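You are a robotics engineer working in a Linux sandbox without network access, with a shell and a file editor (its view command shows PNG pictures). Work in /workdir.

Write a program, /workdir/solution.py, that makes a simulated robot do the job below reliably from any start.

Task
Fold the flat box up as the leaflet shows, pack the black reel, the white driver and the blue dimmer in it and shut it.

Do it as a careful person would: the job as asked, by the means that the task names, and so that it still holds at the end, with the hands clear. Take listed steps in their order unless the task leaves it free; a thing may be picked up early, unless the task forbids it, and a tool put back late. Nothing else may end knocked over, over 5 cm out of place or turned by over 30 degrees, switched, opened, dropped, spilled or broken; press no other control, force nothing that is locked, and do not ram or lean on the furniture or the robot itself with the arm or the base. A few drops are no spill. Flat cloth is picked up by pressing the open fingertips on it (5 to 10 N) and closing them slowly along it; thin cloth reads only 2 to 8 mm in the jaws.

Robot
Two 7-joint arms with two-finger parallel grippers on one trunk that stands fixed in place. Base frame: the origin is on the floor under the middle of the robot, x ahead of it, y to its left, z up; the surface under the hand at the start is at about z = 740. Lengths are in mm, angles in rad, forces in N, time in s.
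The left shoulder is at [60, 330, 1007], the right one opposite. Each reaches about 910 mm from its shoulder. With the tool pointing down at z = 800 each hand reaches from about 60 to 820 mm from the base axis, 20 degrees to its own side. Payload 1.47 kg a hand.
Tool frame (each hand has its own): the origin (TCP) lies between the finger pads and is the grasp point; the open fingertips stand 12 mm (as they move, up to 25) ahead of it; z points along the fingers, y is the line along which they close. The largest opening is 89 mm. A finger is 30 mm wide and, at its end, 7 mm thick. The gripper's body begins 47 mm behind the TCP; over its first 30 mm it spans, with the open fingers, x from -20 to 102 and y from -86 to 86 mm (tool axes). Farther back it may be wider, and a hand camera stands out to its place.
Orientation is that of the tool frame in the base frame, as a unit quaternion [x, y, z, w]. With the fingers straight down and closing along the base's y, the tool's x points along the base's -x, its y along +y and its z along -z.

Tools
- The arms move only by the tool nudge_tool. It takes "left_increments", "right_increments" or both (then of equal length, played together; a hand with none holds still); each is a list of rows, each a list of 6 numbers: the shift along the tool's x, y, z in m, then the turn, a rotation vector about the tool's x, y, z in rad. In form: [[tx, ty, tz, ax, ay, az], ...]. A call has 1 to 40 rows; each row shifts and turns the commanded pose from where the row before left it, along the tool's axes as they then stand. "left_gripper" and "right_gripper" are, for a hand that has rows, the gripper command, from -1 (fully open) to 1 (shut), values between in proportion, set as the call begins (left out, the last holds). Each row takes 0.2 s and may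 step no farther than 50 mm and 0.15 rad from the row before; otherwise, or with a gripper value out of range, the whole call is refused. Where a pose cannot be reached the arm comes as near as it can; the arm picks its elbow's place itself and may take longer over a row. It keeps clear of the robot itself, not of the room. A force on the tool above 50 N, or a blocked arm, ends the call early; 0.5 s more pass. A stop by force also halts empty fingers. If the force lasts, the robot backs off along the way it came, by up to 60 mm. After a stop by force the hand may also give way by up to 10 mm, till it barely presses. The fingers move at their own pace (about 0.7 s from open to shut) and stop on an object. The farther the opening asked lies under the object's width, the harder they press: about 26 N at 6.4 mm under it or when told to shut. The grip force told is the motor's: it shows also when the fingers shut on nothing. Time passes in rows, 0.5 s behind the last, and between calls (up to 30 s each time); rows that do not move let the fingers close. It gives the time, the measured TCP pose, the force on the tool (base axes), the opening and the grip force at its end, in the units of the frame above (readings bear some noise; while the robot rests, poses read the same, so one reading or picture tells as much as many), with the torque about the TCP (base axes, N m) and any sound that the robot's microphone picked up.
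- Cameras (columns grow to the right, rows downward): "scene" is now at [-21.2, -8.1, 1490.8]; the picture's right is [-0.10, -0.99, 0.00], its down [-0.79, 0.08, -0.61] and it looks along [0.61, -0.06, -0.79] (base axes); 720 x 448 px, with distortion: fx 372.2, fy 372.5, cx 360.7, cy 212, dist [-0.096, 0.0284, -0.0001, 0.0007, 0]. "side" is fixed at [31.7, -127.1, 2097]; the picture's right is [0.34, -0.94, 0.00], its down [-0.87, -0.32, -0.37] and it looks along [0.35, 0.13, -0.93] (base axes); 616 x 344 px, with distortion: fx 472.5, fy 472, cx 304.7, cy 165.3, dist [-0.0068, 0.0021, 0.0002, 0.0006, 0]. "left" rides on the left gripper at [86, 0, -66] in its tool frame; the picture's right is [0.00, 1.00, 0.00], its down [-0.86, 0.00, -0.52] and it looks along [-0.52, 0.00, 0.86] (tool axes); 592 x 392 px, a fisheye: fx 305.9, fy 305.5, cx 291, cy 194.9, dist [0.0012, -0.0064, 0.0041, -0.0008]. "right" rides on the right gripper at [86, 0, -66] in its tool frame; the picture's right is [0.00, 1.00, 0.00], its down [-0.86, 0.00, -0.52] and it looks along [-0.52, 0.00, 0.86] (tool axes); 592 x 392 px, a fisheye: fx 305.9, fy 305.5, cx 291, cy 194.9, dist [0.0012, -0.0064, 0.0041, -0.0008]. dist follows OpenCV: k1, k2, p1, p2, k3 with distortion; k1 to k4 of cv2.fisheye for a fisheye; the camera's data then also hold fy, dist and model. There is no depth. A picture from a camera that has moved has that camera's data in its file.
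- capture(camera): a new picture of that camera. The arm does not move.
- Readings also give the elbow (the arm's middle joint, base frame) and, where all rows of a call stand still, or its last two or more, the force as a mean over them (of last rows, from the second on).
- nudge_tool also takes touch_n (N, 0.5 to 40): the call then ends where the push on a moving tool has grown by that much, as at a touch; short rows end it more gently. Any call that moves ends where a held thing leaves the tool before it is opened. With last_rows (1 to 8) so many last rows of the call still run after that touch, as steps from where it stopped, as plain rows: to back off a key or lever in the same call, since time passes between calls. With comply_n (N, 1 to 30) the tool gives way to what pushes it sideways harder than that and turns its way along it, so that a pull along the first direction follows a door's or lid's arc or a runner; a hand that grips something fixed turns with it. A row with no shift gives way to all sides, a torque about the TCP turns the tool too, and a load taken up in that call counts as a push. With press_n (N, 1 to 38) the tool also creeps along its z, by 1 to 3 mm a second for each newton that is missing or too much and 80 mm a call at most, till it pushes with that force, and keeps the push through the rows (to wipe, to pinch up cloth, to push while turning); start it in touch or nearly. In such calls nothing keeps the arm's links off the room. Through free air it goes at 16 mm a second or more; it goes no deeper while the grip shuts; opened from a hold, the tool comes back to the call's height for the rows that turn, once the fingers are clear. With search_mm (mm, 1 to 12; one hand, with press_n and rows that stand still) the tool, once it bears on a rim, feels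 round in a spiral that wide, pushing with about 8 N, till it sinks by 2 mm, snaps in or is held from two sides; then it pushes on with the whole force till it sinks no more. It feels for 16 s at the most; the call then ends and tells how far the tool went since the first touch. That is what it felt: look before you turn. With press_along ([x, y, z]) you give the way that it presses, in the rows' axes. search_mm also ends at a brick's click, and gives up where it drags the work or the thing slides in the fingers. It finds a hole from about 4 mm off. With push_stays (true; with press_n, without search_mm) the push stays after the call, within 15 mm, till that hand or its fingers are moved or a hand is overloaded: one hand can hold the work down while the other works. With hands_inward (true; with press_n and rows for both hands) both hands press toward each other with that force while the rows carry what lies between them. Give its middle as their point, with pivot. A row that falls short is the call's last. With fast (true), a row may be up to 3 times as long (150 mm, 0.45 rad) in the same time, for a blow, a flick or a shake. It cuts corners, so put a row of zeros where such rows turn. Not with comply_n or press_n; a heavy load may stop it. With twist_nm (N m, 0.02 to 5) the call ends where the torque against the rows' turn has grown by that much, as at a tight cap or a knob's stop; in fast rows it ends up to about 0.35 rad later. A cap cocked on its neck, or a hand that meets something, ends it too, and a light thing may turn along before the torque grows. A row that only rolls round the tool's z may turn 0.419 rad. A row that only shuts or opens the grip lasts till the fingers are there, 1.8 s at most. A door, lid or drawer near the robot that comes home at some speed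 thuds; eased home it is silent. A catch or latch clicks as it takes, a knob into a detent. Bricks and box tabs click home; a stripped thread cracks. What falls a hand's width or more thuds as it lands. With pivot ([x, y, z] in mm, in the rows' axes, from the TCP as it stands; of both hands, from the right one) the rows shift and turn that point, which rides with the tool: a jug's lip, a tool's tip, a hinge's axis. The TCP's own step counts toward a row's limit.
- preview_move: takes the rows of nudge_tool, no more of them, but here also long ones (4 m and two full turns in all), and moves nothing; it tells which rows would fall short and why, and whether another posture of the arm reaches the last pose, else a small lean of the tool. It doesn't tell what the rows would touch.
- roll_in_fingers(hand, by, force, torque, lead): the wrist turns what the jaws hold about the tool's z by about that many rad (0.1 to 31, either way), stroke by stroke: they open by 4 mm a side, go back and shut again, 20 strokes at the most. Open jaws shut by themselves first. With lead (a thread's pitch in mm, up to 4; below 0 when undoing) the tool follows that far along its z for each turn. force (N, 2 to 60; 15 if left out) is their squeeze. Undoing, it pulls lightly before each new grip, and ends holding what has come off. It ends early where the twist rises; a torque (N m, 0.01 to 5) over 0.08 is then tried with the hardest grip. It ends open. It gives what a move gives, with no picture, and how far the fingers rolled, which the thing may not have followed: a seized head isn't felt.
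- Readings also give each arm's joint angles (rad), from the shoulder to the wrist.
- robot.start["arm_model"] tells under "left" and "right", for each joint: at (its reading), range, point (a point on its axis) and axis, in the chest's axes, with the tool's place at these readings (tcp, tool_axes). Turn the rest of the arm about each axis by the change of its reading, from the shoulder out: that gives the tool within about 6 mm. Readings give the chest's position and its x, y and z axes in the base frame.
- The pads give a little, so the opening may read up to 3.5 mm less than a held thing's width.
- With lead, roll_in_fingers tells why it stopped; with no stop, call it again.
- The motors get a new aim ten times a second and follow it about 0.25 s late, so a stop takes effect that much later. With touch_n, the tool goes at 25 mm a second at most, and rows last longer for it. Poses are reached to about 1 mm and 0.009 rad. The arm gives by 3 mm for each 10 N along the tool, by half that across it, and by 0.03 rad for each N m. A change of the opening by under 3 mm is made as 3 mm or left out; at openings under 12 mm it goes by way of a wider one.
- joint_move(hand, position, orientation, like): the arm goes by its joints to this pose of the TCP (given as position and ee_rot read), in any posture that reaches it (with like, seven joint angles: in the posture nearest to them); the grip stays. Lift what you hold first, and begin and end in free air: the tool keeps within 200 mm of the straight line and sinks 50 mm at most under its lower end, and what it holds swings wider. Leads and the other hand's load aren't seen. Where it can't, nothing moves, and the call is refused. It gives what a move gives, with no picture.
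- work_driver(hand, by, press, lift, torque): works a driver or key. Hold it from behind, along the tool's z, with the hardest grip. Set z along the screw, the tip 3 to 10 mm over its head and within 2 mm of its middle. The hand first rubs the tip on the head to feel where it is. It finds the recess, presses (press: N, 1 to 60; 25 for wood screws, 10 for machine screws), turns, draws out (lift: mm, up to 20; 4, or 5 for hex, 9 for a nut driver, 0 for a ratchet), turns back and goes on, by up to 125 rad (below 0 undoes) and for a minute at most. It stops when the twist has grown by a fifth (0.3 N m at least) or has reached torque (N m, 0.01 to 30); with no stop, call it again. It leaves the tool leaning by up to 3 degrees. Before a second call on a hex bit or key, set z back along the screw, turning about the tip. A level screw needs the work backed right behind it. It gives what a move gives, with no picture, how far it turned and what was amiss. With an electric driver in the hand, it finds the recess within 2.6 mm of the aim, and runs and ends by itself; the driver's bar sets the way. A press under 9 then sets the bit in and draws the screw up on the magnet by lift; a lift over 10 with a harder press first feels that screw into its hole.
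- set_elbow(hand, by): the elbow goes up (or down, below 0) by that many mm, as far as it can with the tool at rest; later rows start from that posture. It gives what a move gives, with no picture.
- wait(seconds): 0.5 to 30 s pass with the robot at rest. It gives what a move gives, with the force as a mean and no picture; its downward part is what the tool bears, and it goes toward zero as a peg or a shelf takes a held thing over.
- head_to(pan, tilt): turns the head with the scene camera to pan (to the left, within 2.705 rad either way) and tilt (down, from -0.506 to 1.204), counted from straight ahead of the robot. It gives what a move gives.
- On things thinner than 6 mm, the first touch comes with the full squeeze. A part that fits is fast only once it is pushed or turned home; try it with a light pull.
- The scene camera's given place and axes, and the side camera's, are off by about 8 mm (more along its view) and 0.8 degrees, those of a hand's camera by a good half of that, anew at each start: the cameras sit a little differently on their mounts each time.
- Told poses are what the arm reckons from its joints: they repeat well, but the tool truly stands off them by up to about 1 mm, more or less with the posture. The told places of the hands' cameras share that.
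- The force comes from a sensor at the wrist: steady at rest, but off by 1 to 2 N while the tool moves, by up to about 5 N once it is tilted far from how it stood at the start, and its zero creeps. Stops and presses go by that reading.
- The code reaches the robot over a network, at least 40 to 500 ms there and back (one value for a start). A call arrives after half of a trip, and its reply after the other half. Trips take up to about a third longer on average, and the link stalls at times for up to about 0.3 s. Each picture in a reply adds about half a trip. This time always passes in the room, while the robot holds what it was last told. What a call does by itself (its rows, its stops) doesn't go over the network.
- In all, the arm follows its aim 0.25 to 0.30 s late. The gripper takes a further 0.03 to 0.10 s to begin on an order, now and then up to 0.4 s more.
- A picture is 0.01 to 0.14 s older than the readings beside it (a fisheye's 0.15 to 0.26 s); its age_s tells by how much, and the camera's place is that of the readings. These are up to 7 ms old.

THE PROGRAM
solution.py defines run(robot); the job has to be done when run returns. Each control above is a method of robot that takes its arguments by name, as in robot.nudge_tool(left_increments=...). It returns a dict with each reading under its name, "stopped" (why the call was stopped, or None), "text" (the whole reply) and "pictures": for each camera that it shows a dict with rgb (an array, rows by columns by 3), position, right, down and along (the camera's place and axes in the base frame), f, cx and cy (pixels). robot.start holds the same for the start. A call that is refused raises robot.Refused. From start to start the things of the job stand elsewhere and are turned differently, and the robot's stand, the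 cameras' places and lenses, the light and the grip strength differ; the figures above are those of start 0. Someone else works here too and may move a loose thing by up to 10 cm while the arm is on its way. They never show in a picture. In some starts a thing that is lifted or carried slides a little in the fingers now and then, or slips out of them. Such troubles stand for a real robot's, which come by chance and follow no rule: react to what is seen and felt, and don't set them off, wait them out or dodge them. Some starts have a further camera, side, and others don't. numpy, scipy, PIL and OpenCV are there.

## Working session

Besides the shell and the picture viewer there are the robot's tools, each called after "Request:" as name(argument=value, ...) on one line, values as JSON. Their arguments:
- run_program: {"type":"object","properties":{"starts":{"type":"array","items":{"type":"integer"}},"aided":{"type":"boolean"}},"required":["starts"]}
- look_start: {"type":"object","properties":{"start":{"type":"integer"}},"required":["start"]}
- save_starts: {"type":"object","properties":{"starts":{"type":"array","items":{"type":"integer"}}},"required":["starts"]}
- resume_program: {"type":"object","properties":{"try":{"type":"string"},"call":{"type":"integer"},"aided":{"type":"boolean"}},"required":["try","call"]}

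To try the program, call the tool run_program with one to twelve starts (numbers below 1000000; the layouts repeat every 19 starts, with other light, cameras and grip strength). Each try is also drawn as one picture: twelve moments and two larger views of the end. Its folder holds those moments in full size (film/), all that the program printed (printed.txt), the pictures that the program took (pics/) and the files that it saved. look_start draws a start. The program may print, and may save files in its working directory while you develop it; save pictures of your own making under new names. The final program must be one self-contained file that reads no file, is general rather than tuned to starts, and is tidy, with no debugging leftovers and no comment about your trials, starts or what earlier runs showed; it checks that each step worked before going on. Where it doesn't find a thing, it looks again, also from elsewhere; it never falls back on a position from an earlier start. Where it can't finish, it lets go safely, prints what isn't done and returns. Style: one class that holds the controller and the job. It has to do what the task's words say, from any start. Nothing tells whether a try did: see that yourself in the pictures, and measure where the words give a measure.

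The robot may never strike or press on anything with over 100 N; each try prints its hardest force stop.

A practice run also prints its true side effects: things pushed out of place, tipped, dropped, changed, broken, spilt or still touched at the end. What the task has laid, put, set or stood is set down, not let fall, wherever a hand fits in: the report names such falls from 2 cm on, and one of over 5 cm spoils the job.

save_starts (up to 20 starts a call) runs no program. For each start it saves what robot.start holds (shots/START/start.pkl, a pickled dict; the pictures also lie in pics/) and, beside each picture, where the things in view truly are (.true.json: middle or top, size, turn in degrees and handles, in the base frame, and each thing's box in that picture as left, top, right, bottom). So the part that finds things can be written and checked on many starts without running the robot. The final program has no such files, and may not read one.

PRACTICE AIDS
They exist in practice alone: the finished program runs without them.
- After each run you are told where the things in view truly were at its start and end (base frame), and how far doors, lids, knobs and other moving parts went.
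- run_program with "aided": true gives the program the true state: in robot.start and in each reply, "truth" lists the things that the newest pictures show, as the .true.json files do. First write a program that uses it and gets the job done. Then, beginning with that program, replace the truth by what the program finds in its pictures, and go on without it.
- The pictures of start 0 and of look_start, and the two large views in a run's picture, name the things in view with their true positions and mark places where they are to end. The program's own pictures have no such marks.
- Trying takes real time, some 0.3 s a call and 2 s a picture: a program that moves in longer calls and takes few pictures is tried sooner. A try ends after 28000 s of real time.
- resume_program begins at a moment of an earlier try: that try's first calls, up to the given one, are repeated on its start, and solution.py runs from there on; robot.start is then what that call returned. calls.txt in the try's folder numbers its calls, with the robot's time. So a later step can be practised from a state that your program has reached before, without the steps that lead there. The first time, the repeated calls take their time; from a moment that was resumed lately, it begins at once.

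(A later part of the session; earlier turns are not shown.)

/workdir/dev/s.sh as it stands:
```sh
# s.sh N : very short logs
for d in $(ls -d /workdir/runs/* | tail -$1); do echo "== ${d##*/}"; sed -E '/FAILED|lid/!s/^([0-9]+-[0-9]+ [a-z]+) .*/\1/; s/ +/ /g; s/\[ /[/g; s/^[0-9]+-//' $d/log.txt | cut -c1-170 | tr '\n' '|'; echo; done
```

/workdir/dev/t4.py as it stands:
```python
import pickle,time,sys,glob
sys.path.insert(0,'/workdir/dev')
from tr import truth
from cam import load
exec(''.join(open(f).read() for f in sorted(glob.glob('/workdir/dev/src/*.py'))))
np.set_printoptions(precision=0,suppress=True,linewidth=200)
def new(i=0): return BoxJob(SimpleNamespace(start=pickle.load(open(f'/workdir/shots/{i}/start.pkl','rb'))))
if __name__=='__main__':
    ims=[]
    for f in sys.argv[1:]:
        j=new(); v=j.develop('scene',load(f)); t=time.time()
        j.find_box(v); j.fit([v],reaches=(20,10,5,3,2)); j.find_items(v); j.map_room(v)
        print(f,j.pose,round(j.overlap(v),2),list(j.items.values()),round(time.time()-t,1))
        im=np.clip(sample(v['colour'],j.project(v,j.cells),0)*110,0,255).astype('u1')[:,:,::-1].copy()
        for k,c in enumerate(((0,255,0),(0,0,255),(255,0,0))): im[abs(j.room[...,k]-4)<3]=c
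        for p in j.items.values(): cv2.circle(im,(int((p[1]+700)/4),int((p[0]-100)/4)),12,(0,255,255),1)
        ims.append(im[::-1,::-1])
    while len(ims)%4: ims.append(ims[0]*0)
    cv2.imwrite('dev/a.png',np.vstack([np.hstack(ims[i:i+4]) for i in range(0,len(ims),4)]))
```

Request:
run_program(starts=[52,39,40,45,46,53,56,38], aided=true)

```text
start 52: the program ran to its end; ended at 1144 s after 492 calls; force stops 0; side effects: none; picture: runs/047_start52/film.png
truly, at the start (base frame, mm): flat box middle [465.0, 225.0, 741.0], turned -7.0 degrees; black reel middle [673.0, 58.0, 748.0], turned 45.0 degrees; flat box inside top [465.0, 227.0, 743.0], turned -7.0 degrees; white driver middle [543.0, -119.0, 749.0], turned -22.0 degrees; blue dimmer middle [444.0, -21.0, 749.0], turned 67.0 degrees; flat box left side middle [359.0, 237.0, 741.0], turned to 0.0 degrees (shut 90.0, open 0.0); flat box back wall middle [477.0, 336.0, 741.0], turned to -0.0 degrees (shut 90.0, open 0.0); flat box right side middle [570.0, 213.0, 741.0], turned to 0.0 degrees (shut 90.0, open 0.0); flat box left back ear middle [372.0, 347.0, 741.0], turned to 0.0 degrees (shut 90.0, open 0.0); flat box front wall middle [452.0, 114.0, 741.0], turned to -0.0 degrees (shut 90.0, open 0.0); flat box inner wall middle [446.0, 59.0, 741.0], turned to 0.0 degrees (shut 90.0, open 0.0); flat box left front ear middle [347.0, 125.0, 741.0], turned to -0.0 degrees (shut 90.0, open 0.0); flat box right back ear middle [583.0, 323.0, 741.0], turned to 0.0 degrees (shut 90.0, open 0.0); flat box wall top middle [449.0, 87.0, 741.0], turned to -0.0 degrees (shut 90.0, open 0.0); flat box right front ear middle [557.0, 101.0, 741.0], turned to -0.0 degrees (shut 90.0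, open 0.0); flat box lid middle [490.0, 441.0, 741.0], turned to 0.0 degrees (shut 90.0, open 0.0)
truly, at the end (base frame, mm): flat box middle [425.0, 138.0, 741.0], turned -13.0 degrees; black reel middle [399.0, 173.0, 751.0], turned 32.0 degrees; flat box inside top [425.0, 140.0, 743.0], turned -13.0 degrees; white driver middle [416.0, 102.0, 752.0], turned -12.0 degrees; blue dimmer middle [462.0, 161.0, 752.0], turned -13.0 degrees
truly, parts that move: flat box left side turns from 90 (shut) to 0 (open) degrees: 0 at the start, 0 to 155.2 on the way, 91.1 at the end; flat box back wall turns from 90 (shut) to 0 (open) degrees: -0 at the start, -0.8 to 90.7 on the way, 87.5 at the end; flat box right side turns from 90 (shut) to 0 (open) degrees: 0 at the start, 0 to 159.9 on the way, 91.5 at the end; flat box left back ear turns from 90 (shut) to 0 (open) degrees: 0 at the start, -60.9 to 162.1 on the way, 89.5 at the end; flat box front wall turns from 90 (shut) to 0 (open) degrees: -0 at the start, -0 to 90.6 on the way, 89.4 at the end; flat box inner wall turns from 90 (shut) to 0 (open) degrees: 0 at the start, 0 to 108.9 on the way, 91.7 at the end; flat box left front ear turns from 90 (shut) to 0 (open) degrees: -0 at the start, -60.9 to 160.9 on the way, 89.6 at the end; flat box right back ear turns from 90 (shut) to 0 (open) degrees: 0 at the start, -75.6 to 165.4 on the way, 89.5 at the end
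The box is folded, packed and shut.

start 39: the program ran to its end; ended at 1153 s after 469 calls; force stops 0; side effects: none; picture: runs/047_start39/film.png
truly, at the start (base frame, mm): flat box middle [441.0, 150.0, 741.0], turned 38.0 degrees; black reel middle [597.0, -192.0, 748.0], turned -163.0 degrees; flat box inside top [440.0, 151.0, 743.0], turned 38.0 degrees; white driver middle [440.0, -182.0, 749.0], turned 159.0 degrees; blue dimmer middle [323.0, -46.0, 749.0], turned -60.0 degrees; flat box back wall middle [373.0, 238.0, 741.0], turned to -0.0 degrees (shut 90.0, open 0.0); flat box right side middle [525.0, 215.0, 741.0], turned to -0.0 degrees (shut 90.0, open 0.0); flat box left side middle [357.0, 85.0, 741.0], turned to 0.0 degrees (shut 90.0, open 0.0); flat box right back ear middle [457.0, 302.0, 741.0], turned to 0.0 degrees (shut 90.0, open 0.0); flat box left back ear middle [289.0, 172.0, 741.0], turned to 0.0 degrees (shut 90.0, open 0.0); flat box front wall middle [509.0, 62.0, 741.0], turned to -0.0 degrees (shut 90.0, open 0.0); flat box wall top middle [526.0, 40.0, 741.0], turned to -0.0 degrees (shut 90.0, open 0.0); box leaflet middle [703.0, 209.0, 873.0], turned -80.0 degrees; flat box right front ear middle [593.0, 126.0, 741.0], turned to -0.0 degrees (shut 90.0, open 0.0); flat box lid middle [308.0, 322.0, 741.0], turned to -0.0 degrees (shut 90.0, open 0.0); flat box left front ear middle [426.0, -4.0, 741.0], turned to -0.0 degrees (shut 90.0, open 0.0)
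truly, at the end (base frame, mm): flat box middle [454.0, 149.0, 741.0], turned 18.0 degrees; black reel middle [416.0, 164.0, 751.0], turned -145.0 degrees; flat box inside top [454.0, 151.0, 743.0], turned 18.0 degrees; white driver middle [466.0, 114.0, 752.0], turned -162.0 degrees; blue dimmer middle [477.0, 184.0, 752.0], turned 18.0 degrees
truly, parts that move: flat box back wall turns from 90 (shut) to 0 (open) degrees: -0 at the start, -1 to 90.6 on the way, 87.5 at the end; flat box right side turns from 90 (shut) to 0 (open) degrees: -0 at the start, -0 to 160.4 on the way, 91.5 at the end; flat box left side turns from 90 (shut) to 0 (open) degrees: 0 at the start, 0 to 158.9 on the way, 90.4 at the end; flat box right back ear turns from 90 (shut) to 0 (open) degrees: 0 at the start, -77.1 to 162.5 on the way, 89.5 at the end; flat box left back ear turns from 90 (shut) to 0 (open) degrees: 0 at the start, -72.4 to 164.1 on the way, 89.5 at the end; flat box front wall turns from 90 (shut) to 0 (open) degrees: -0 at the start, -0 to 90.7 on the way, 89.4 at the end; flat box wall top turns from 90 (shut) to 0 (open) degrees: -0 at the start, -0 to 98.1 on the way, 87.6 at the end; flat box right front ear turns from 90 (shut) to 0 (open) degrees: -0 at the start, -77.1 to 160.1 on the way, 89.6 at the end
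The box is folded, packed and shut.

start 40: the program ran to its end; ended at 1322 s after 531 calls; force stops 0; side effects: none; picture: runs/047_start40/film.png
truly, at the start (base frame, mm): flat box middle [369.0, 78.0, 741.0], turned -9.0 degrees; black reel middle [276.0, -172.0, 748.0], turned -74.0 degrees; flat box inside top [369.0, 80.0, 743.0], turned -9.0 degrees; white driver middle [387.0, -237.0, 749.0], turned -73.0 degrees; blue dimmer middle [533.0, -76.0, 749.0], turned 178.0 degrees; flat box right side middle [474.0, 62.0, 741.0], turned to 0.0 degrees (shut 90.0, open 0.0); flat box front wall middle [352.0, -32.0, 741.0], turned to -0.0 degrees (shut 90.0, open 0.0); flat box back wall middle [386.0, 188.0, 741.0], turned to -0.0 degrees (shut 90.0, open 0.0); flat box left side middle [264.0, 94.0, 741.0], turned to 0.0 degrees (shut 90.0, open 0.0); flat box wall top middle [348.0, -60.0, 741.0], turned to -0.0 degrees (shut 90.0, open 0.0); flat box right front ear middle [457.0, -49.0, 741.0], turned to -0.0 degrees (shut 90.0, open 0.0); flat box right back ear middle [490.0, 171.0, 741.0], turned to 0.0 degrees (shut 90.0, open 0.0); flat box inner wall middle [344.0, -87.0, 741.0], turned to 0.0 degrees (shut 90.0, open 0.0); flat box left front ear middle [247.0, -17.0, 741.0], turned to -0.0 degrees (shut 90.0, open 0.0); flat box left back ear middle [281.0, 203.0, 741.0], turned to 0.0 degrees (shut 90.0, open 0.0); box leaflet middle [647.0, 192.0, 873.0], turned -98.0 degrees
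truly, at the end (base frame, mm): flat box middle [394.0, 99.0, 741.0], turned 12.0 degrees; black reel middle [356.0, 122.0, 751.0], turned -62.0 degrees; flat box inside top [394.0, 101.0, 743.0], turned 12.0 degrees; white driver middle [402.0, 65.0, 752.0], turned 13.0 degrees; blue dimmer middle [419.0, 135.0, 752.0], turned 12.0 degrees; white tray middle [410.0, 628.0, 753.0], turned -90.0 degrees
truly, parts that move: flat box right side turns from 90 (shut) to 0 (open) degrees: 0 at the start, 0 to 160 on the way, 91.4 at the end; flat box front wall turns from 90 (shut) to 0 (open) degrees: -0 at the start, -0 to 90.7 on the way, 89.4 at the end; flat box back wall turns from 90 (shut) to 0 (open) degrees: -0 at the start, -0.7 to 90.7 on the way, 87.5 at the end; flat box left side turns from 90 (shut) to 0 (open) degrees: 0 at the start, 0 to 158.4 on the way, 90.4 at the end; flat box wall top turns from 90 (shut) to 0 (open) degrees: -0 at the start, -0 to 98.2 on the way, 87.9 at the end; flat box right front ear turns from 90 (shut) to 0 (open) degrees: -0 at the start, -75.9 to 161.1 on the way, 89.6 at the end; flat box right back ear turns from 90 (shut) to 0 (open) degrees: 0 at the start, -75.8 to 161.2 on the way, 89.5 at the end; flat box inner wall turns from 90 (shut) to 0 (open) degrees: 0 at the start, 0 to 108.9 on the way, 91.3 at the end
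The box is folded, packed and shut.

start 45: the program ran to its end; ended at 1139 s after 469 calls; force stops 0; side effects: none; picture: runs/047_start45/film.png
truly, at the start (base frame, mm): flat box middle [457.0, 28.0, 741.0], turned 5.0 degrees; black reel middle [365.0, -288.0, 748.0], turned -18.0 degrees; flat box inside top [457.0, 30.0, 743.0], turned 5.0 degrees; white driver middle [465.0, -347.0, 749.0], turned 151.0 degrees; blue dimmer middle [636.0, -242.0, 749.0], turned -98.0 degrees; flat box back wall middle [448.0, 139.0, 741.0], turned to -0.0 degrees (shut 90.0, open 0.0); flat box right side middle [563.0, 38.0, 741.0], turned to 0.0 degrees (shut 90.0, open 0.0); flat box left side middle [351.0, 19.0, 741.0], turned to 0.0 degrees (shut 90.0, open 0.0); flat box right back ear middle [553.0, 148.0, 741.0], turned to 0.0 degrees (shut 90.0, open 0.0); flat box left back ear middle [342.0, 130.0, 741.0], turned to 0.0 degrees (shut 90.0, open 0.0); flat box front wall middle [467.0, -82.0, 741.0], turned to -0.0 degrees (shut 90.0, open 0.0); flat box wall top middle [469.0, -110.0, 741.0], turned to -0.0 degrees (shut 90.0, open 0.0); flat box right front ear middle [572.0, -75.0, 741.0], turned to -0.0 degrees (shut 90.0, open 0.0); flat box left front ear middle [361.0, -93.0, 741.0], turned to -0.0 degrees (shut 90.0, open 0.0); flat box lid middle [438.0, 245.0, 741.0], turned to 0.0 degrees (shut 90.0, open 0.0); flat box inner wall middle [471.0, -138.0, 741.0], turned to 0.0 degrees (shut 90.0, open 0.0)
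truly, at the end (base frame, mm): flat box middle [440.0, 38.0, 741.0], turned -1.0 degrees; black reel middle [407.0, 63.0, 751.0], turned -19.0 degrees; flat box inside top [440.0, 40.0, 743.0], turned -1.0 degrees; white driver middle [440.0, -1.0, 752.0], turned 180.0 degrees; blue dimmer middle [474.0, 62.0, 752.0], turned 179.0 degrees; white tray middle [460.0, 578.0, 753.0], turned -90.0 degrees; flat box wall top middle [440.0, -45.0, 791.0], turned to 88.5 degrees (shut 90.0, open 0.0)
truly, parts that move: flat box back wall turns from 90 (shut) to 0 (open) degrees: -0 at the start, -0.9 to 90.6 on the way, 87.4 at the end; flat box right side turns from 90 (shut) to 0 (open) degrees: 0 at the start, 0 to 160.1 on the way, 91.5 at the end; flat box left side turns from 90 (shut) to 0 (open) degrees: 0 at the start, 0 to 158.9 on the way, 91.2 at the end; flat box right back ear turns from 90 (shut) to 0 (open) degrees: 0 at the start, -76.4 to 162.4 on the way, 89.5 at the end; flat box left back ear turns from 90 (shut) to 0 (open) degrees: 0 at the start, -72.4 to 163.2 on the way, 89.5 at the end; flat box front wall turns from 90 (shut) to 0 (open) degrees: -0 at the start, -0 to 90.6 on the way, 89.4 at the end; flat box wall top turns from 90 (shut) to 0 (open) degrees: -0 at the start, -0 to 98.2 on the way, 88.5 at the end; flat box right front ear turns from 90 (shut) to 0 (open) degrees: -0 at the start, -76.4 to 161 on the way, 89.6 at the end
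The box is folded, packed and shut.

start 46: the program ran to its end; ended at 1363 s after 559 calls; force stops 0; side effects: none; picture: runs/047_start46/film.png
truly, at the start (base frame, mm): flat box middle [485.0, 221.0, 741.0], turned 21.0 degrees; black reel middle [461.0, -184.0, 748.0], turned 150.0 degrees; flat box inside top [484.0, 223.0, 743.0], turned 21.0 degrees; white driver middle [448.0, -22.0, 749.0], turned -168.0 degrees; blue dimmer middle [703.0, -60.0, 749.0], turned -64.0 degrees; flat box back wall middle [445.0, 325.0, 741.0], turned to -0.0 degrees (shut 90.0, open 0.0); flat box right back ear middle [544.0, 363.0, 741.0], turned to 0.0 degrees (shut 90.0, open 0.0); flat box right side middle [584.0, 259.0, 741.0], turned to -0.0 degrees (shut 90.0, open 0.0); flat box lid middle [407.0, 424.0, 741.0], turned to -0.0 degrees (shut 90.0, open 0.0); flat box right lid wing middle [495.0, 462.0, 741.0], turned to 0.0 degrees (shut 90.0, open 0.0); flat box left back ear middle [346.0, 287.0, 741.0], turned to 0.0 degrees (shut 90.0, open 0.0); flat box left lid wing middle [316.0, 393.0, 741.0], turned to 0.0 degrees (shut 90.0, open 0.0); box leaflet middle [779.0, 316.0, 873.0], turned -77.0 degrees; flat box left side middle [386.0, 183.0, 741.0], turned to 0.0 degrees (shut 90.0, open 0.0); flat box inner wall middle [544.0, 66.0, 741.0], turned to -0.0 degrees (shut 90.0, open 0.0); flat box left front ear middle [426.0, 78.0, 741.0], turned to -0.0 degrees (shut 90.0, open 0.0)
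truly, at the end (base frame, mm): flat box middle [430.0, 113.0, 741.0], turned 1.0 degrees; black reel middle [397.0, 140.0, 751.0], turned 171.0 degrees; flat box inside top [430.0, 115.0, 743.0], turned 1.0 degrees; white driver middle [528.0, -282.0, 749.0], turned -180.0 degrees; blue dimmer middle [703.0, -60.0, 749.0], turned -64.0 degrees; flat box lid flap middle [427.0, 286.0, 945.0], turned to 51.2 degrees (shut 90.0, open 0.0); flat box lid middle [427.0, 265.0, 852.0], turned to 22.9 degrees (shut 90.0, open 0.0); flat box left lid wing middle [352.0, 248.0, 862.0], turned to 94.9 degrees (shut 90.0, open 0.0); flat box right lid wing middle [503.0, 250.0, 862.0], turned to 96.1 degrees (shut 90.0, open 0.0)
truly, parts that move: flat box back wall turns from 90 (shut) to 0 (open) degrees: -0 at the start, -0.8 to 90.5 on the way, 44.9 at the end; flat box right back ear turns from 90 (shut) to 0 (open) degrees: 0 at the start, -76.5 to 163.4 on the way, 93 at the end; flat box right side turns from 90 (shut) to 0 (open) degrees: -0 at the start, -0 to 160.2 on the way, 91.5 at the end; flat box lid turns from 90 (shut) to 0 (open) degrees: -0 at the start, -0 to 45.3 on the way, 22.9 at the end; flat box right lid wing turns from 90 (shut) to 0 (open) degrees: 0 at the start, 0 to 166.1 on the way, 96.1 at the end; flat box left back ear turns from 90 (shut) to 0 (open) degrees: 0 at the start, -71.1 to 159.9 on the way, 90.9 at the end; flat box left lid wing turns from 90 (shut) to 0 (open) degrees: 0 at the start, 0 to 163.3 on the way, 94.9 at the end; flat box left side turns from 90 (shut) to 0 (open) degrees: 0 at the start, 0 to 158.5 on the way, 91.3 at the end
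While trying to pack the white driver: the box is no longer where it was
While trying to pack the white driver: the box is no longer where it was
While trying to pack the white driver: the box is no longer where it was
While trying to pack the white driver: the box is no longer where it was
While trying to pack the white driver: the box is no longer where it was
While trying to pack the white driver: the box is no longer where it was
Stopped: it did not work in six tries. Not done: pack the white driver, pack the blue dimmer, shut the lid.

start 53: the program ran to its end; ended at 1308 s after 547 calls; force stops 0; side effects: none; picture: runs/047_start53/film.png
truly, at the start (base frame, mm): flat box middle [360.0, -9.0, 741.0], turned 5.0 degrees; black reel middle [530.0, -311.0, 748.0], turned 89.0 degrees; flat box inside top [360.0, -7.0, 743.0], turned 5.0 degrees; white driver middle [419.0, -312.0, 749.0], turned -59.0 degrees; blue dimmer middle [263.0, -233.0, 749.0], turned 105.0 degrees; flat box right side middle [466.0, 1.0, 741.0], turned to 0.0 degrees (shut 90.0, open 0.0); flat box right back ear middle [455.0, 112.0, 741.0], turned to 0.0 degrees (shut 90.0, open 0.0); flat box right front ear middle [476.0, -111.0, 741.0], turned to -0.0 degrees (shut 90.0, open 0.0); box leaflet middle [712.0, 17.0, 873.0], turned -98.0 degrees; flat box back wall middle [349.0, 102.0, 741.0], turned to -0.0 degrees (shut 90.0, open 0.0); flat box front wall middle [371.0, -120.0, 741.0], turned to -0.0 degrees (shut 90.0, open 0.0); flat box wall top middle [373.0, -147.0, 741.0], turned to -0.0 degrees (shut 90.0, open 0.0); flat box inner wall middle [376.0, -175.0, 741.0], turned to 0.0 degrees (shut 90.0, open 0.0); flat box left side middle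 [254.0, -19.0, 741.0], turned to 0.0 degrees (shut 90.0, open 0.0); flat box right lid wing middle [435.0, 220.0, 741.0], turned to 0.0 degrees (shut 90.0, open 0.0); flat box left back ear middle [244.0, 91.0, 741.0], turned to 0.0 degrees (shut 90.0, open 0.0)
truly, at the end (base frame, mm): flat box middle [415.0, -33.0, 741.0], turned 6.0 degrees; black reel middle [380.0, -9.0, 751.0], turned 94.0 degrees; flat box inside top [415.0, -31.0, 743.0], turned 6.0 degrees; white driver middle [420.0, -68.0, 752.0], turned 6.0 degrees; blue dimmer middle [257.0, -236.0, 749.0], turned 104.0 degrees; flat box lid flap middle [399.0, 123.0, 949.0], turned to 49.9 degrees (shut 90.0, open 0.0); flat box wall top middle [424.0, -116.0, 791.0], turned to 90.0 degrees (shut 90.0, open 0.0); flat box front wall middle [424.0, -119.0, 766.0], turned to 89.4 degrees (shut 90.0, open 0.0); flat box left front ear middle [372.0, -121.0, 766.0], turned to 89.6 degrees (shut 90.0, open 0.0); flat box inner wall middle [424.0, -112.0, 766.0], turned to 89.2 degrees (shut 90.0, open 0.0); flat box right front ear middle [475.0, -110.0, 765.0], turned to 89.6 degrees (shut 90.0, open 0.0); white tray middle [410.0, 628.0, 753.0], turned -90.0 degrees
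truly, parts that move: flat box right side turns from 90 (shut) to 0 (open) degrees: 0 at the start, 0 to 160 on the way, 91.5 at the end; flat box right back ear turns from 90 (shut) to 0 (open) degrees: 0 at the start, -75.9 to 162.5 on the way, 92.3 at the end; flat box right front ear turns from 90 (shut) to 0 (open) degrees: -0 at the start, -75.9 to 160 on the way, 89.6 at the end; flat box back wall turns from 90 (shut) to 0 (open) degrees: -0 at the start, -0.8 to 89.7 on the way, 45.5 at the end; flat box front wall turns from 90 (shut) to 0 (open) degrees: -0 at the start, -0 to 90.6 on the way, 89.4 at the end; flat box wall top turns from 90 (shut) to 0 (open) degrees: -0 at the start, -0 to 98.1 on the way, 90 at the end; flat box inner wall turns from 90 (shut) to 0 (open) degrees: 0 at the start, 0 to 108.7 on the way, 89.2 at the end; flat box left side turns from 90 (shut) to 0 (open) degrees: 0 at the start, 0 to 157.4 on the way, 90.5 at the end
While trying to fold up the near side: the holding finger found no card
While trying to pack the blue dimmer: a pose is out of reach
While trying to pack the blue dimmer: a pose is out of reach
While trying to pack the blue dimmer: a pose is out of reach
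While trying to pack the blue dimmer: a pose is out of reach
While trying to pack the blue dimmer: a pose is out of reach
After trying to pack the blue dimmer: a pose is out of reach
While trying to pack the blue dimmer: a pose is out of reach
Stopped: it did not work in six tries. Not done: pack the blue dimmer, shut the lid.

start 56: the program ran to its end; ended at 1252 s after 467 calls; force stops 0; side effects: none; picture: runs/047_start56/film.png
truly, at the start (base frame, mm): flat box middle [506.0, 172.0, 741.0], turned -12.0 degrees; black reel middle [657.0, -138.0, 748.0], turned 144.0 degrees; flat box inside top [507.0, 174.0, 743.0], turned -12.0 degrees; white driver middle [384.0, -144.0, 749.0], turned 46.0 degrees; blue dimmer middle [556.0, -102.0, 749.0], turned -34.0 degrees; flat box back wall middle [529.0, 281.0, 741.0], turned to -0.0 degrees (shut 90.0, open 0.0); flat box left side middle [403.0, 194.0, 741.0], turned to 0.0 degrees (shut 90.0, open 0.0); flat box left back ear middle [426.0, 303.0, 741.0], turned to 0.0 degrees (shut 90.0, open 0.0); flat box right side middle [610.0, 151.0, 741.0], turned to 0.0 degrees (shut 90.0, open 0.0); flat box right back ear middle [633.0, 259.0, 741.0], turned to 0.0 degrees (shut 90.0, open 0.0); flat box front wall middle [483.0, 64.0, 741.0], turned to -0.0 degrees (shut 90.0, open 0.0); flat box left front ear middle [379.0, 84.0, 741.0], turned to -0.0 degrees (shut 90.0, open 0.0); flat box lid middle [551.0, 385.0, 741.0], turned to 0.0 degrees (shut 90.0, open 0.0); flat box wall top middle [478.0, 36.0, 741.0], turned to -0.0 degrees (shut 90.0, open 0.0); flat box left lid wing middle [458.0, 408.0, 741.0], turned to 0.0 degrees (shut 90.0, open 0.0); flat box right front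 ear middle [587.0, 41.0, 741.0], turned to -0.0 degrees (shut 90.0, open 0.0)
truly, at the end (base frame, mm): flat box middle [428.0, 153.0, 741.0], turned -12.0 degrees; black reel middle [403.0, 187.0, 751.0], turned 131.0 degrees; flat box inside top [429.0, 154.0, 743.0], turned -12.0 degrees; white driver middle [421.0, 118.0, 752.0], turned -12.0 degrees; blue dimmer middle [468.0, 174.0, 752.0], turned -13.0 degrees
truly, parts that move: flat box back wall turns from 90 (shut) to 0 (open) degrees: -0 at the start, -0.8 to 90.6 on the way, 87.5 at the end; flat box left side turns from 90 (shut) to 0 (open) degrees: 0 at the start, 0 to 159.6 on the way, 90.4 at the end; flat box left back ear turns from 90 (shut) to 0 (open) degrees: 0 at the start, -74.5 to 161.1 on the way, 89.5 at the end; flat box right side turns from 90 (shut) to 0 (open) degrees: 0 at the start, 0 to 160 on the way, 91.5 at the end; flat box right back ear turns from 90 (shut) to 0 (open) degrees: 0 at the start, -76 to 163.4 on the way, 89.5 at the end; flat box front wall turns from 90 (shut) to 0 (open) degrees: -0 at the start, -0 to 90.7 on the way, 89.4 at the end; flat box left front ear turns from 90 (shut) to 0 (open) degrees: -0 at the start, -74.6 to 162.3 on the way, 89.6 at the end; flat box lid turns from 90 (shut) to 0 (open) degrees: 0 at the start, -0.1 to 93 on the way, 93 at the end
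The box is folded, packed and shut.

start 38: the program ran to its end; ended at 1131 s after 467 calls; force stops 0; side effects: none; picture: runs/047_start38/film.png
truly, at the start (base frame, mm): flat box middle [503.0, 103.0, 741.0], turned 34.0 degrees; black reel middle [529.0, -162.0, 748.0], turned -102.0 degrees; flat box inside top [503.0, 105.0, 743.0], turned 34.0 degrees; white driver middle [731.0, -273.0, 749.0], turned 161.0 degrees; blue dimmer middle [632.0, -182.0, 749.0], turned -84.0 degrees; flat box back wall middle [442.0, 196.0, 741.0], turned to -0.0 degrees (shut 90.0, open 0.0); flat box left back ear middle [354.0, 136.0, 741.0], turned to 0.0 degrees (shut 90.0, open 0.0); flat box left side middle [415.0, 44.0, 741.0], turned to 0.0 degrees (shut 90.0, open 0.0); flat box right back ear middle [530.0, 254.0, 741.0], turned to 0.0 degrees (shut 90.0, open 0.0); flat box lid middle [383.0, 284.0, 741.0], turned to -0.0 degrees (shut 90.0, open 0.0); flat box right side middle [592.0, 162.0, 741.0], turned to -0.0 degrees (shut 90.0, open 0.0); flat box left lid wing middle [301.0, 233.0, 741.0], turned to 0.0 degrees (shut 90.0, open 0.0); flat box front wall middle [565.0, 11.0, 741.0], turned to -0.0 degrees (shut 90.0, open 0.0); flat box left front ear middle [478.0, -49.0, 741.0], turned to -0.0 degrees (shut 90.0, open 0.0); flat box right lid wing middle [461.0, 340.0, 741.0], turned to 0.0 degrees (shut 90.0, open 0.0); flat box wall top middle [581.0, -12.0, 741.0], turned to -0.0 degrees (shut 90.0, open 0.0)
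truly, at the end (base frame, mm): flat box middle [445.0, 102.0, 741.0], turned -6.0 degrees; black reel middle [417.0, 135.0, 751.0], turned -107.0 degrees; flat box inside top [446.0, 104.0, 743.0], turned -6.0 degrees; white driver middle [443.0, 69.0, 752.0], turned 174.0 degrees; blue dimmer middle [483.0, 130.0, 752.0], turned -5.0 degrees
truly, parts that move: flat box back wall turns from 90 (shut) to 0 (open) degrees: -0 at the start, -0.9 to 90.6 on the way, 87.5 at the end; flat box left back ear turns from 90 (shut) to 0 (open) degrees: 0 at the start, -71.5 to 162.7 on the way, 89.5 at the end; flat box left side turns from 90 (shut) to 0 (open) degrees: 0 at the start, 0 to 158.6 on the way, 90.9 at the end; flat box right back ear turns from 90 (shut) to 0 (open) degrees: 0 at the start, -76.7 to 162 on the way, 89.5 at the end; flat box lid turns from 90 (shut) to 0 (open) degrees: -0 at the start, -0 to 94.1 on the way, 94.1 at the end; flat box right side turns from 90 (shut) to 0 (open) degrees: -0 at the start, -0 to 160.2 on the way, 91.2 at the end; flat box left lid wing turns from 90 (shut) to 0 (open) degrees: 0 at the start, 0 to 161.2 on the way, 93.6 at the end; flat box front wall turns from 90 (shut) to 0 (open) degrees: -0 at the start, -0 to 90.6 on the way, 89.4 at the end
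The box is folded, packed and shut.
```

```bash
cd /workdir; sh dev/s.sh 8; grep -E "TRACK" runs/047_start46/full.txt | tail -9
```

```text
== 047_start38
25 blank|55 side|88 side|111 ear|134 ear|136 slide [506. 105.7 35. ] -> [474. 105.7 -12. ]|166 ear|189 ear| ! 229 ['heard: click, click']|243 over|274 wing|276 slide [476.9 106.1 -12.2] -> [444.9 106.1 -6. ]|315 wing|344 flap|373 wall|394 reel|414 driver|434 dimmer|466 lid BW87/88 L93/94 F88/86 NBE89/90 FBE89/90|PRINT The box is folded, packed and shut.|end 1130.7 elbow -445.0 1|
== 047_start39
24 blank|55 side|88 side|108 ear|130 ear|132 slide [442.9 151.8 38.2] -> [410.9 199.8 -12. ]|163 ear|185 ear|187 slide [410.9 199.1 -11.9] -> [458.9 127.1 6. ]| ! 235 ['heard: click, click']|247 over|279 wing|281 slide [461.1 126.3 5.1] -> [453.1 150.3 18. ]|320 wing|349 flap|377 wall|397 reel|417 driver|437 dimmer|468 lid BW84/88 L95/93 F88/87 NBE92/90 FBE89/90|PRINT The box is folded, packed and shut.|end 1153.2 elbow -465.0 1|
== 047_start40
24 blank|25 slide [368.4 77.5 -8.7] -> [392.4 149.5 -6. ]|70 side|72 slide [395.4 148.3 -5.6] -> [331.4 124.3 18. ]|112 side|133 ear|135 slide [331.3 122.9 18.6] -> [371.3 74.9 -6. ]|164 ear|187 ear|209 ear|211 slide [371.7 73.3 -6. ] -> [395.7 109.3 -6. ]| ! 261 ['heard: click, click']|275 over|307 wing|309 slide [396.4 110.2 -7. ] -> [388.4 98.2 12. ]|348 wing|376 flap|403 wall|424 reel|444 driver|464 dimmer|498 lid FAILED BW53/52 L52/52 F40/40 NBE89/89 FBE89/90|530 lid BW87/88 L91/94 F88/86|PRINT The box is folded, packed and shut.|end 1322.1 elbow -533.9 420|
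== 047_start45
22 blank|52 side|85 side|105 ear|126 ear|128 slide [458.4 28.7 6.2] -> [434.4 40.7 0. ]|158 ear|181 ear| ! 221 ['heard: click, click']|233 over|264 wing|295 wing|323 flap FAILED F20/44|348 flap|376 wall|396 reel|416 driver|436 dimmer|468 lid BW81/87 L97/93 F88/87 NBE92/90 FBE89/90|PRINT The box is folded, packed and shut.|end 1138.7 elbow -456.2 204|
== 047_start46
24 blank|25 slide [485.2 220.6 20.7] -> [525.2 232.6 24. ]|73 side|75 slide [526.8 234.6 24.3] -> [422.8 294.6 0. ]|118 side|139 ear|161 ear|176 slide [424.3 296.3 1.3] -> [464.3 116.3 -12. ]|207 ear|229 ear| ! 270 ['heard: click, click']|282 over|313 wing|315 slide [468.7 113.4 -13.2] -> [428.7 113.4 0. ]|354 wing|383 flap|412 wall|432 reel|PRINT While trying to pack the white driver: the box is no longer where it was|453 driver FAILED |PRINT While trying to pack the white driver: the box is no longer where it was|474 driver FAILED |PRINT While trying to pack the white driver: the box is no longer where it was|495 driver FAILED |PRINT While trying to pack the white driver: the box is no longer where it was|516 driver FAILED |PRINT While trying to pack the white driver: the box is no longer where it was|537 driver FAILED |PRINT While trying to pack the white driver: the box is no longer where it was|558 driver FAILED |PRINT Stopped: it did not work in six tries. Not done: pack the white driver, pack the blue dimmer, shut the lid.|end 1363.0 elbow -450.9 2|
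== 047_start52
24 blank|25 slide [465. 223.8 -6.9] -> [489. 247.8 -6. ]|72 side|74 slide [495.5 249.5 -6.6] -> [399.5 237.5 -24. ]|114 side|136 ear|157 ear|180 ear|182 slide [398.8 238.4 -24.5] -> [430.8 262.4 -6. ]|213 ear| ! 256 ['heard: click, click']|270 over|272 slide [433.3 262.1 -6.7] -> [425.3 142.1 -12. ]|311 wing|342 wing|371 flap|399 wall|419 reel|440 driver|460 dimmer|491 lid BW86/88 L93/93 F88/86 NBE89/90 FBE92/90|PRINT The box is folded, packed and shut.|end 1144.5 elbow -540.2 209|
== 047_start53
23 blank|24 slide [359.1 -9.3 5.3] -> [391.1 2.7 6. ]|PRINT While trying to fold up the near side: the holding finger found no card|43 side FAILED |45 slide [359.1 -9.2 5.3] -> [391.1 -9.2 0. ]|88 side|121 side|142 ear|163 ear|185 ear|209 ear| ! 249 ['heard: click, click']|262 over|264 slide [374.6 -9. 4.1] -> [414.6 -33. 6. ]|303 wing|333 wing|362 flap|390 wall|411 reel|431 driver| ! 440 ['right hand out of reach, approached as far as the arm can: row 10 (row 10: joint 4 at its end (1 is at the shoulder); short by 0.0 mm and 0.105 rad)']|PRINT While trying to pack the blue dimmer: a pose is out of reach|450 dimmer FAILED | ! 459 ['right hand out of reach, approached as far as the arm can: row 10 (row 10: joint 4 at its end (1 is at the shoulder); short by 0.0 mm and 0.105 rad)']|PRINT While trying to pack the blue dimmer: a pose is out of reach|469 dimmer FAILED | ! 478 ['right hand out of reach, approached as far as the arm can: row 10 (row 10: joint 4 at its end (1 is at the shoulder); short by 2.0 mm and 0.122 rad)']|PRINT While trying to pack the blue dimmer: a pose is out of reach|488 dimmer FAILED | ! 497 ['right hand out of reach, approached as far as the arm can: row 10 (row 10: joint 4 at its end (1 is at the shoulder); short by 1.0 mm and 0.105 rad)']|PRINT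 While trying to pack the blue dimmer: a pose is out of reach|507 dimmer FAILED | ! 516 ['right hand out of reach, approached as far as the arm can: row 10 (row 10: joint 4 at its end (1 is at the shoulder); short by 2.0 mm and 0.122 rad)']|PRINT While trying to pack the blue dimmer: a pose is out of reach| ! 517 ['right hand out of reach, approached as far as the arm can: row 1 (row 1: joint 4 at its end (1 is at the shoulder); short by 5.0 mm and 0.0 rad)']|PRINT After trying to pack the blue dimmer: a pose is out of reach|527 dimmer FAILED | ! 536 ['right hand out of reach, approached as far as the arm can: row 10 (row 10: joint 4 at its end (1 is at the shoulder); short by 1.0 mm and 0.105 rad)']|PRINT While trying to pack the blue dimmer: a pose is out of reach|546 dimmer FAILED |PRINT Stopped: it did not work in six tries. Not done: pack the blue dimmer, shut the lid.|end 1308.1 elbow -610.0 440|
== 047_start56
24 blank|56 side|58 slide [509.2 170.7 -11.8] -> [445.2 194.7 -24. ]|99 side|121 ear|142 ear|166 ear|188 ear|190 slide [446.5 195.8 -24.6] -> [422.5 147.8 -12. ]| ! 239 ['heard: click, click']|253 over|284 wing|316 wing|346 flap|375 wall|395 reel|415 driver|435 dimmer|466 lid BW88/88 L91/93 F88/87 NBE89/90 FBE89/90|PRINT The box is folded, packed and shut.|end 1252.3 elbow -428.0 2|
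360 TRACK [ 0.7 -1.  -0.3] [-1.4 -0.  -0.5]
389 TRACK [ 0.8 -1.2 -0.2] [-0.5 -0.9 -0.2]
424 TRACK [ 0.9 -0.7 -0.6] [ 1.  -0.5 -0.4]
444 TRACK [ 7.8 -0.1 -2.2] [-0.7 -0.3 -0.4]
465 TRACK [ 8.3 -0.  -2. ] [ 0.3 -0.5 -0.1]
486 TRACK [ 8.  -0.  -2.2] [ 0.5 -0.5 -0.1]
507 TRACK [ 8.1  0.1 -2.1] [ 0.6 -0.3 -0.1]
528 TRACK [ 7.6 -0.2 -2.3] [-0.9 -0.2 -0.5]
549 TRACK [ 7.3 -0.2 -2.4] [-1.  -0.5 -0.4]
```

```bash
cd /workdir && grep -n -B14 -A3 "PRINT While trying to pack the blue" runs/047_start53/full.txt | cut -c1-260 | head -60; grep -n -B16 "holding finger" runs/047_start53/full.txt | cut -c1-220
```

```text
583-411-431 driver  
584-432 travel  
585-   J r [  2. -20.   2. 105.   1.  95. -86.] [491. 108. -85.] e1.4
586-433 survey  
587-434 travel  R[-172.9 -174.    99.4] F[ 0.2 -0.2 -0.1] w88.4 
588-   J r [-16. -67.  75. 161.  36.  69.  89.] [233.  76. 137.] e2.6
589-435 pick  R[-172.9 -174.    99.4] F[-0. -0. -0.] w88.4 
590-436 pick  R[-172.9 -182.1   71.8] F[ 0.1  0.2 -0.1] w51.6 
591-437 pick  R[-172.2 -182.1   11.9] F[-0.1  0.  -0.1] w51.6 
592-438 pick  R[-172.  -183.    10.1] F[-0.  -0.1 -0. ] w34.0 
593-439 carry  R[-172.4 -182.3   79. ] F[0.2 0.1 0.4] w34.0 mmer[ 262 -233  818]/105
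594-  ! 440 ['right hand out of reach, approached as far as the arm can: row 10 (row 10: joint 4 at its end (1 is at the shoulder); short by 0.0 mm and 0.105 rad)']
595-440 travel  R[-164.5 -173.    76.5] F[0.5 0.2 0.2] w34.0 mmer[ 269 -222  816]/165
596-   J r [ 100. -100.  -63.  181.  -86.  109.  111.] [56. 74. 41.] e1.6
597:PRINT While trying to pack the blue dimmer: a pose is out of reach
598-441 let_go  R[-163.7 -173.2   71.7] F[-0.1  0.1  0.3] w34.0 mmer[ 270 -222  811]/164
599-442 travel  R[-173.4 -183.4   70.6] F[0.  0.1 0.2] w34.0 mmer[ 261 -234  810]/105
600-   J r [122. -58. -69. 158. -62.  97. 175.] [226.  71. 138.] e1.4
--
612-431-450 dimmer FAILED 
613-451 travel  
614-   J r [  7. -20.  -2. 105.  -0.  95. -85.] [491. 108. -85.] e0.7
615-452 survey  
616-453 travel  R[-177.1 -174.8  100.5] F[ 0.   0.2 -0. ] w88.8 
617-   J r [-13. -62.  72. 162.  32.  67.  93.] [232.  76. 137.] e1.3
618-454 pick  R[-177.1 -174.8  100.5] F[-0. -0. -0.] w88.8 
619-455 pick  R[-174.  -180.3   71.6] F[ 0.4 -0.  -0.1] w52.0 
620-456 pick  R[-174.6 -180.6   12.2] F[ 0.2 -0.1 -0.1] w52.0 
621-457 pick  R[-174.1 -181.6   10.3] F[ 1.1  0.7 -4. ] w34.0 
622-458 carry  R[-174.2 -181.9   78.5] F[-0.  -0.   0.4] w34.0 mmer[ 260 -233  818]/105
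623-  ! 459 ['right hand out of reach, approached as far as the arm can: row 10 (row 10: joint 4 at its end (1 is at the shoulder); short by 0.0 mm and 0.105 rad)']
624-459 travel  R[-166.6 -172.    76.5] F[0.1 0.1 0.4] w34.0 mmer[ 267 -222  816]/165
625-   J r [ 102. -102.  -63.  181.  -87.  111.  111.] [55. 76. 42.] e1.6
626:PRINT While trying to pack the blue dimmer: a pose is out of reach
627-460 let_go  R[-165.1 -171.4   71.8] F[0.1 0.1 0.2] w34.0 mmer[ 268 -221  811]/165
628-461 travel  R[-175.4 -183.1   70.7] F[ 0.1 -0.   0.3] w34.0 mmer[ 259 -234  810]/105
629-   J r [121. -57. -69. 159. -61.  96. 175.] [226.  71. 138.] e2.1
--
641-450-469 dimmer FAILED 
642-470 travel  
643-   J r [  7. -20.  -2. 105.  -1.  95. -85.] [491. 108. -85.] e1.8
644-471 survey  
645-472 travel  R[-176.8 -176.   100.6] F[-0.2 -0.1 -0.3] w88.8 
646-   J r [-13. -62.  72. 162.  32.  67.  93.] [231.  76. 137.] e0.4
647-473 pick  R[-176.8 -176.   100.6] F[-0. -0. -0.] w88.8 
648-474 pick  R[-174.3 -181.5   72.2] F[ 0.1  0.1 -0. ] w52.0 
649-475 pick  R[-174.3 -182.    11.3] F[ 0.   0.2 -0.1] w52.0 
650-476 pick  R[-174.1 -183.     9.9] F[-0.1  0.1 -0. ] w34.0 
651-477 carry  R[-174.1 -182.7   79.2] F[-0.1  0.2  0.5] w34.0 mmer[ 260 -232  819]/105
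652-  ! 478 ['right hand out of reach, approached as far as the arm can: row 10 (row 10: joint 4 at its end (1 is at the shoulder); short by 2.0 mm and 0.122 rad)']
653-478 travel  R[-165.  -173.    77.8] F[0.3 0.4 0.2] w34.0 mmer[ 268 -222  818]/166
654-   J r [ 105. -110.  -65.  181.  -90.  119.  110.] [54. 82. 42.] e1.8
655:PRINT While trying to pack the blue dimmer: a pose is out of reach
656-479 let_go  R[-164.3 -172.    71.6] F[0.  0.2 0.3] w34.0 mmer[ 268 -221  811]/165
657-480 travel  R[-174.4 -185.1   70.4] F[0.1 0.2 0.3] w34.0 mmer[ 260 -235  810]/105
658-   J r [121. -58. -69. 159. -62.  97. 175.] [225.  71. 138.] e2.3
--
670-469-488 dimmer FAILED 
671-489 travel  
672-   J r [  7. -20.  -2. 105.  -1.  94. -84.] [491. 108. -85.] e1.2
34-24 survey  
35-24 slide [359.1  -9.3   5.3] -> [391.1   2.7   6. ]
36-25 travel  L[  0.2 211.1 109.4] F[ 0.2 -0.2 -0.1] w0.0 R[ -1.  -59.4 110.6] F[ 0.3 -0.2  0.1] w0.0 
37-   J r [  6. -11.  29. 146.  30.  40.   8.] [308.  50.  19.] e1.3
38-   J l [-31. -41.  50. 158.  48.  59. -11.] [238.  56. -19.] e1.2
39-26 track  L[  0.2 211.1 109.4] F[-0. -0. -0.] w0.0 R[ -1.  -59.4 110.6] F[-0. -0. -0.] w0.0 
40-27 track  L[  0.2 211.1 109.4] F[-0. -0. -0.] w0.0 R[ -1.  -59.4 110.6] F[-0. -0. -0.] w0.0 
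41-27 TRACK [-0.9 -0.3  0.3] [-1.2 -0.4  0.3]
42-28 press  L[  0.8 209.6   9.1] F[-0.1  0.1  0.1] w0.0 R[  0.1 -59.7   9.6] F[0.1 0.1 0.2] w0.0 
43-29 press  L[  0.  209.5   2.8] F[ 2.4 -1.2 -8. ] w0.0 R[ -0.2 -59.9   3.3] F[ 2.5  1.4 -7.4] w0.0 
44-30 press  L[  0.  209.6   2.5] F[  6.2  -1.7 -20.4] w0.0 R[ -0.2 -60.    3. ] F[  3.3   0.8 -13.6] w0.0 
45-31 press  L[ -1.7 210.    3. ] F[-3.5  1.4 -5.9] w0.0 R[ -0.2 -59.9   3.1] F[  0.7   0.6 -12.5] w0.0 
46-32 press  L[ -1.8 210.1   2.6] F[  5.5  -2.  -21.9] w0.0 R[ -0.2 -59.9   3. ] F[ -0.6   0.8 -13.3] w0.0 
47-33 press  L[ -2.6 210.1   3. ] F[-4.3  1.5 -6.9] w0.0 R[ -0.2 -59.9   2.9] F[  2.6  -0.4 -17.2] w0.0 
48-34 press  L[ -2.6 210.1   2.5] F[  8.7  -2.6 -24.9] w0.0 R[ -0.2 -60.    3.1] F[ -2.1  -1.3 -12.3] w0.0 
49-35 press  L[ -5.4 211.    3.1] F[-3.6  1.3 -5.7] w0.0 R[ -0.1 -59.9   2.9] F[  0.8   1.4 -16.5] w0.0 
50:PRINT While trying to fold up the near side: the holding finger found no card
```

```bash
cd /workdir && cat dev/t6.py; ls runs/047_start46/pics | grep scene | tail -42 | tr '\n' ' '; ls runs/047_start46/*.pkl | tr '\n' ' '; awk '$1>=474 && $1<=494' runs/047_start40/full.txt | cut -c1-200
```

```text
# t6.py RUN state pose|- pics... : fit and draw matches
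from t4 import *
np.set_printoptions(precision=1)
def setup(run,st):
    j=new(); j.__dict__.update(pickle.load(open(f'/workdir/runs/{run}/state_{st}.pkl','rb'))); return j
def view(j,run,n):
    f=glob.glob(f'/workdir/runs/{run}/pics/{n}*.png')[0]; return j.develop(f[:-4].split('_')[-1],load(f))
def draw(j,views,S=1.25):
    ims=[]
    for v in views:
        im=cv2.resize(np.ascontiguousarray(v['rgb'][:,:,::-1]),None,fx=S,fy=S,interpolation=cv2.INTER_CUBIC)
        P=j.project(v,placed(j.rim(j.fold)[0],j.pose)); idx,ac,fo=j.match_edges(v,j.pose,j.fold,3)
        for p in P[::2]:
            if np.abs(p).max()<2000: cv2.circle(im,tuple(np.int32((p+.5)*S)),0,(0,0,255),-1)
        for i,a,f in zip(idx,ac,fo):
            p=P[i]+a*(f-P[i]@a); cv2.circle(im,tuple(np.int32((p+.5)*S)),1,(0,255,0),-1)
        ims.append(cv2.resize(im,(int(im.shape[1]*392*S/im.shape[0]),int(392*S))))
    cv2.imwrite('/workdir/dev/a.png',np.hstack(ims))
if __name__=='__main__':
    run,st,pose=sys.argv[1:4]; j=setup(run,st)
    if pose!='-': j.pose=np.array(eval(pose),float)
    V=[view(j,run,n) for n in sys.argv[4:]]; print(j.pose); print(j.fit(V),j.pose); draw(j,V)
def pic_at(run,call):
    import os
    caps=[int(l.split()[0]) for l in open(f'/workdir/runs/{run}/calls.txt') if 'capture' in l]
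    pics=sorted(f for f in os.listdir(f'/workdir/runs/{run}/pics') if f.endswith('png') and f[:3]!='000')
    return pics[caps.index(call)][:3]
453_scene.json 453_scene.png 462_scene.json 462_scene.png 469_scene.json 469_scene.png 473_scene.json 473_scene.png 482_scene.json 482_scene.png 490_scene.json 490_scene.png 494_scene.json 494_scene.png 503_scene.json 503_scene.png 511_scene.json 511_scene.png 515_scene.json 515_scene.png 524_scene.json 524_scene.png 532_scene.json 532_scene.png 536_scene.json 536_scene.png 545_scene.json 545_scene.png 553_scene.json 553_scene.png 557_scene.json 557_scene.png 566_scene.json 566_scene.png 574_scene.json 574_scene.png 578_scene.json 578_scene.png 587_scene.json 587_scene.png 595_scene.json 595_scene.png runs/047_start46/state_0.pkl runs/047_start46/state_118.pkl runs/047_start46/state_139.pkl runs/047_start46/state_161.pkl runs/047_start46/state_207.pkl runs/047_start46/state_229.pkl runs/047_start46/state_24.pkl runs/047_start46/state_282.pkl runs/047_start46/state_313.pkl runs/047_start46/state_354.pkl runs/047_start46/state_383.pkl runs/047_start46/state_412.pkl runs/047_start46/state_432.pkl runs/047_start46/state_453.pkl runs/047_start46/state_474.pkl runs/047_start46/state_495.pkl runs/047_start46/state_516.pkl runs/047_start46/state_537.pkl runs/047_start46/state_73.pkl 474 press  L[  1.2 280.  190.3] F[ 0.1 -0.1 -0. ] w29.9 R[ -0.4 -80.1  55. ] F[  1.4   0.3 -13.8] w0.0 
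475 shut  L[  0.1 145.5  27.8] F[-0.1 -0.1  0.4] w29.9 R[ -0.4 -80.4  55. ] F[  1.3   0.3 -13.8] w0.0 BW=46
476 gently  L[ 0.3 82.7 52.1] F[ 0.7 -5.5 -4.3] w30.3 R[ -0.3 -80.4  55. ] F[  1.4   0.6 -13.9] w0.0 BW=91 FBE=94 NBE=94 L=36
477 gently  L[ 0.5 74.5 56. ] F[ 0.  -2.8 -1.7] w46.2 R[ -0.2 -80.3  55. ] F[  1.1   0.5 -13.6] w0.0 L=32
478 gently  L[ 0.3 66.3 59. ] F[-0.4 -3.2 -0.4] w63.9 R[ -0.3 -80.4  55. ] F[  1.1   0.5 -13.7] w0.0 IW=91 L=38
479 gently  L[ 0.3 56.1 60.6] F[ 0.7 -3.8 -1.1] w80.9 R[ -0.2 -80.3  55. ] F[  1.1   0.5 -13.8] w0.0 L=51
480 gently  L[ 0.3 53.9 56.9] F[-1.2 -4.2 -0.5] w78.5 R[ -0.2 -80.4  55. ] F[  1.1   0.6 -13.9] w0.0 L=63
481 shut  L[ 1.1 52.9 56.6] F[-0.  -1.  -1.1] w79.2 R[   0.1 -130.2   61.7] F[-0.2 -0.1 -0. ] w0.0 L=65 reel[357 108 751]/-62 iver[403  51 752]/12 mmer[420 121 752]/12 [396.  84.  12.]
482 shut  L[ 1.1 52.8 56.5] F[ 0.  -0.4 -0.9] w79.2 R[ -1.  -76.2 134.9] F[-0.   0.3 -0.6] w50.0 FBE=92 NBE=92 [396.  83.  12.]
483 shut  L[ 1.1 56.  56.1] F[-0.6 -6.3 -0. ] w80.2 R[  2.3 -56.9  96.7] F[ 0.9  8.8 -4. ] w51.3 BW=86 FBE=90 NBE=89 F=74 L=81 reel[355 125 751]/-62 iver[402  69 752]/13 mmer[418 139 752]/12 [393. 103
484 shut  L[ 1.3 55.2 53.5] F[-0.1 -9.  -1.7] w81.6 R[  2.  -58.8  74.8] F[-0.5  8.3 -1.3] w53.0 [393. 104.  12.]
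485 shut  L[ 1.6 51.5 55. ] F[ 2.2 -4.8 -8.9] w81.6 R[  0.6 -63.5  81.1] F[-0.9  1.7 -2.5] w51.3 reel[356 123 751]/-62 iver[402  66 752]/13 mmer[419 137 752]/12 [394. 101.  12.]
486 shut  L[ 0.5 50.1 50.1] F[-0.6 -0.3 -1.1] w79.2 R[  0.1 -86.9  83.9] F[-0.  -0.  -0.3] w60.5 BW=90 F=51 L=82
487 shut  L[ 0.4 50.1 50.4] F[ 0.  -0.4 -1.1] w78.9 R[  0.2 -85.3  82.6] F[-0.  -0.  -0.4] w49.6 
488 shut  L[ 0.4 50.1 50.5] F[-0.  -0.  -1.2] w79.2 R[   0.1 -123.6   88.8] F[ 0.1 -0.1 -0.3] w49.6 
489 shut  L[ 0.7 47.8 48.2] F[ 1.1 -0.6 -7.2] w80.2 R[  -0.2 -123.6   88.9] F[-0.  -0.1 -0.4] w49.6 BW=90 F=32 L=87
490 shut  L[-0.4 64.  59.7] F[ 0.1 -0.2 -0.6] w78.9 R[  -0.1 -123.6   88.8] F[-0.1 -0.2 -0.4] w49.6 BW=86 F=40 L=82
491 rise  L[ -0.5  63.4 124.9] F[-0.3 -0.3 -0.6] w78.9 R[  -0.1 -123.6   88.8] F[-0.2 -0.3 -0.3] w49.6 BW=76 L=58
492 rise  L[ -0.5  63.3 124.6] F[-0.5 -0.1 -0.6] w78.9 R[  -0.1 -123.7  126.3] F[ 0.1  0.1 -0.5] w49.6 
493 travel  BW=52 L=52
494 is_shut  
```

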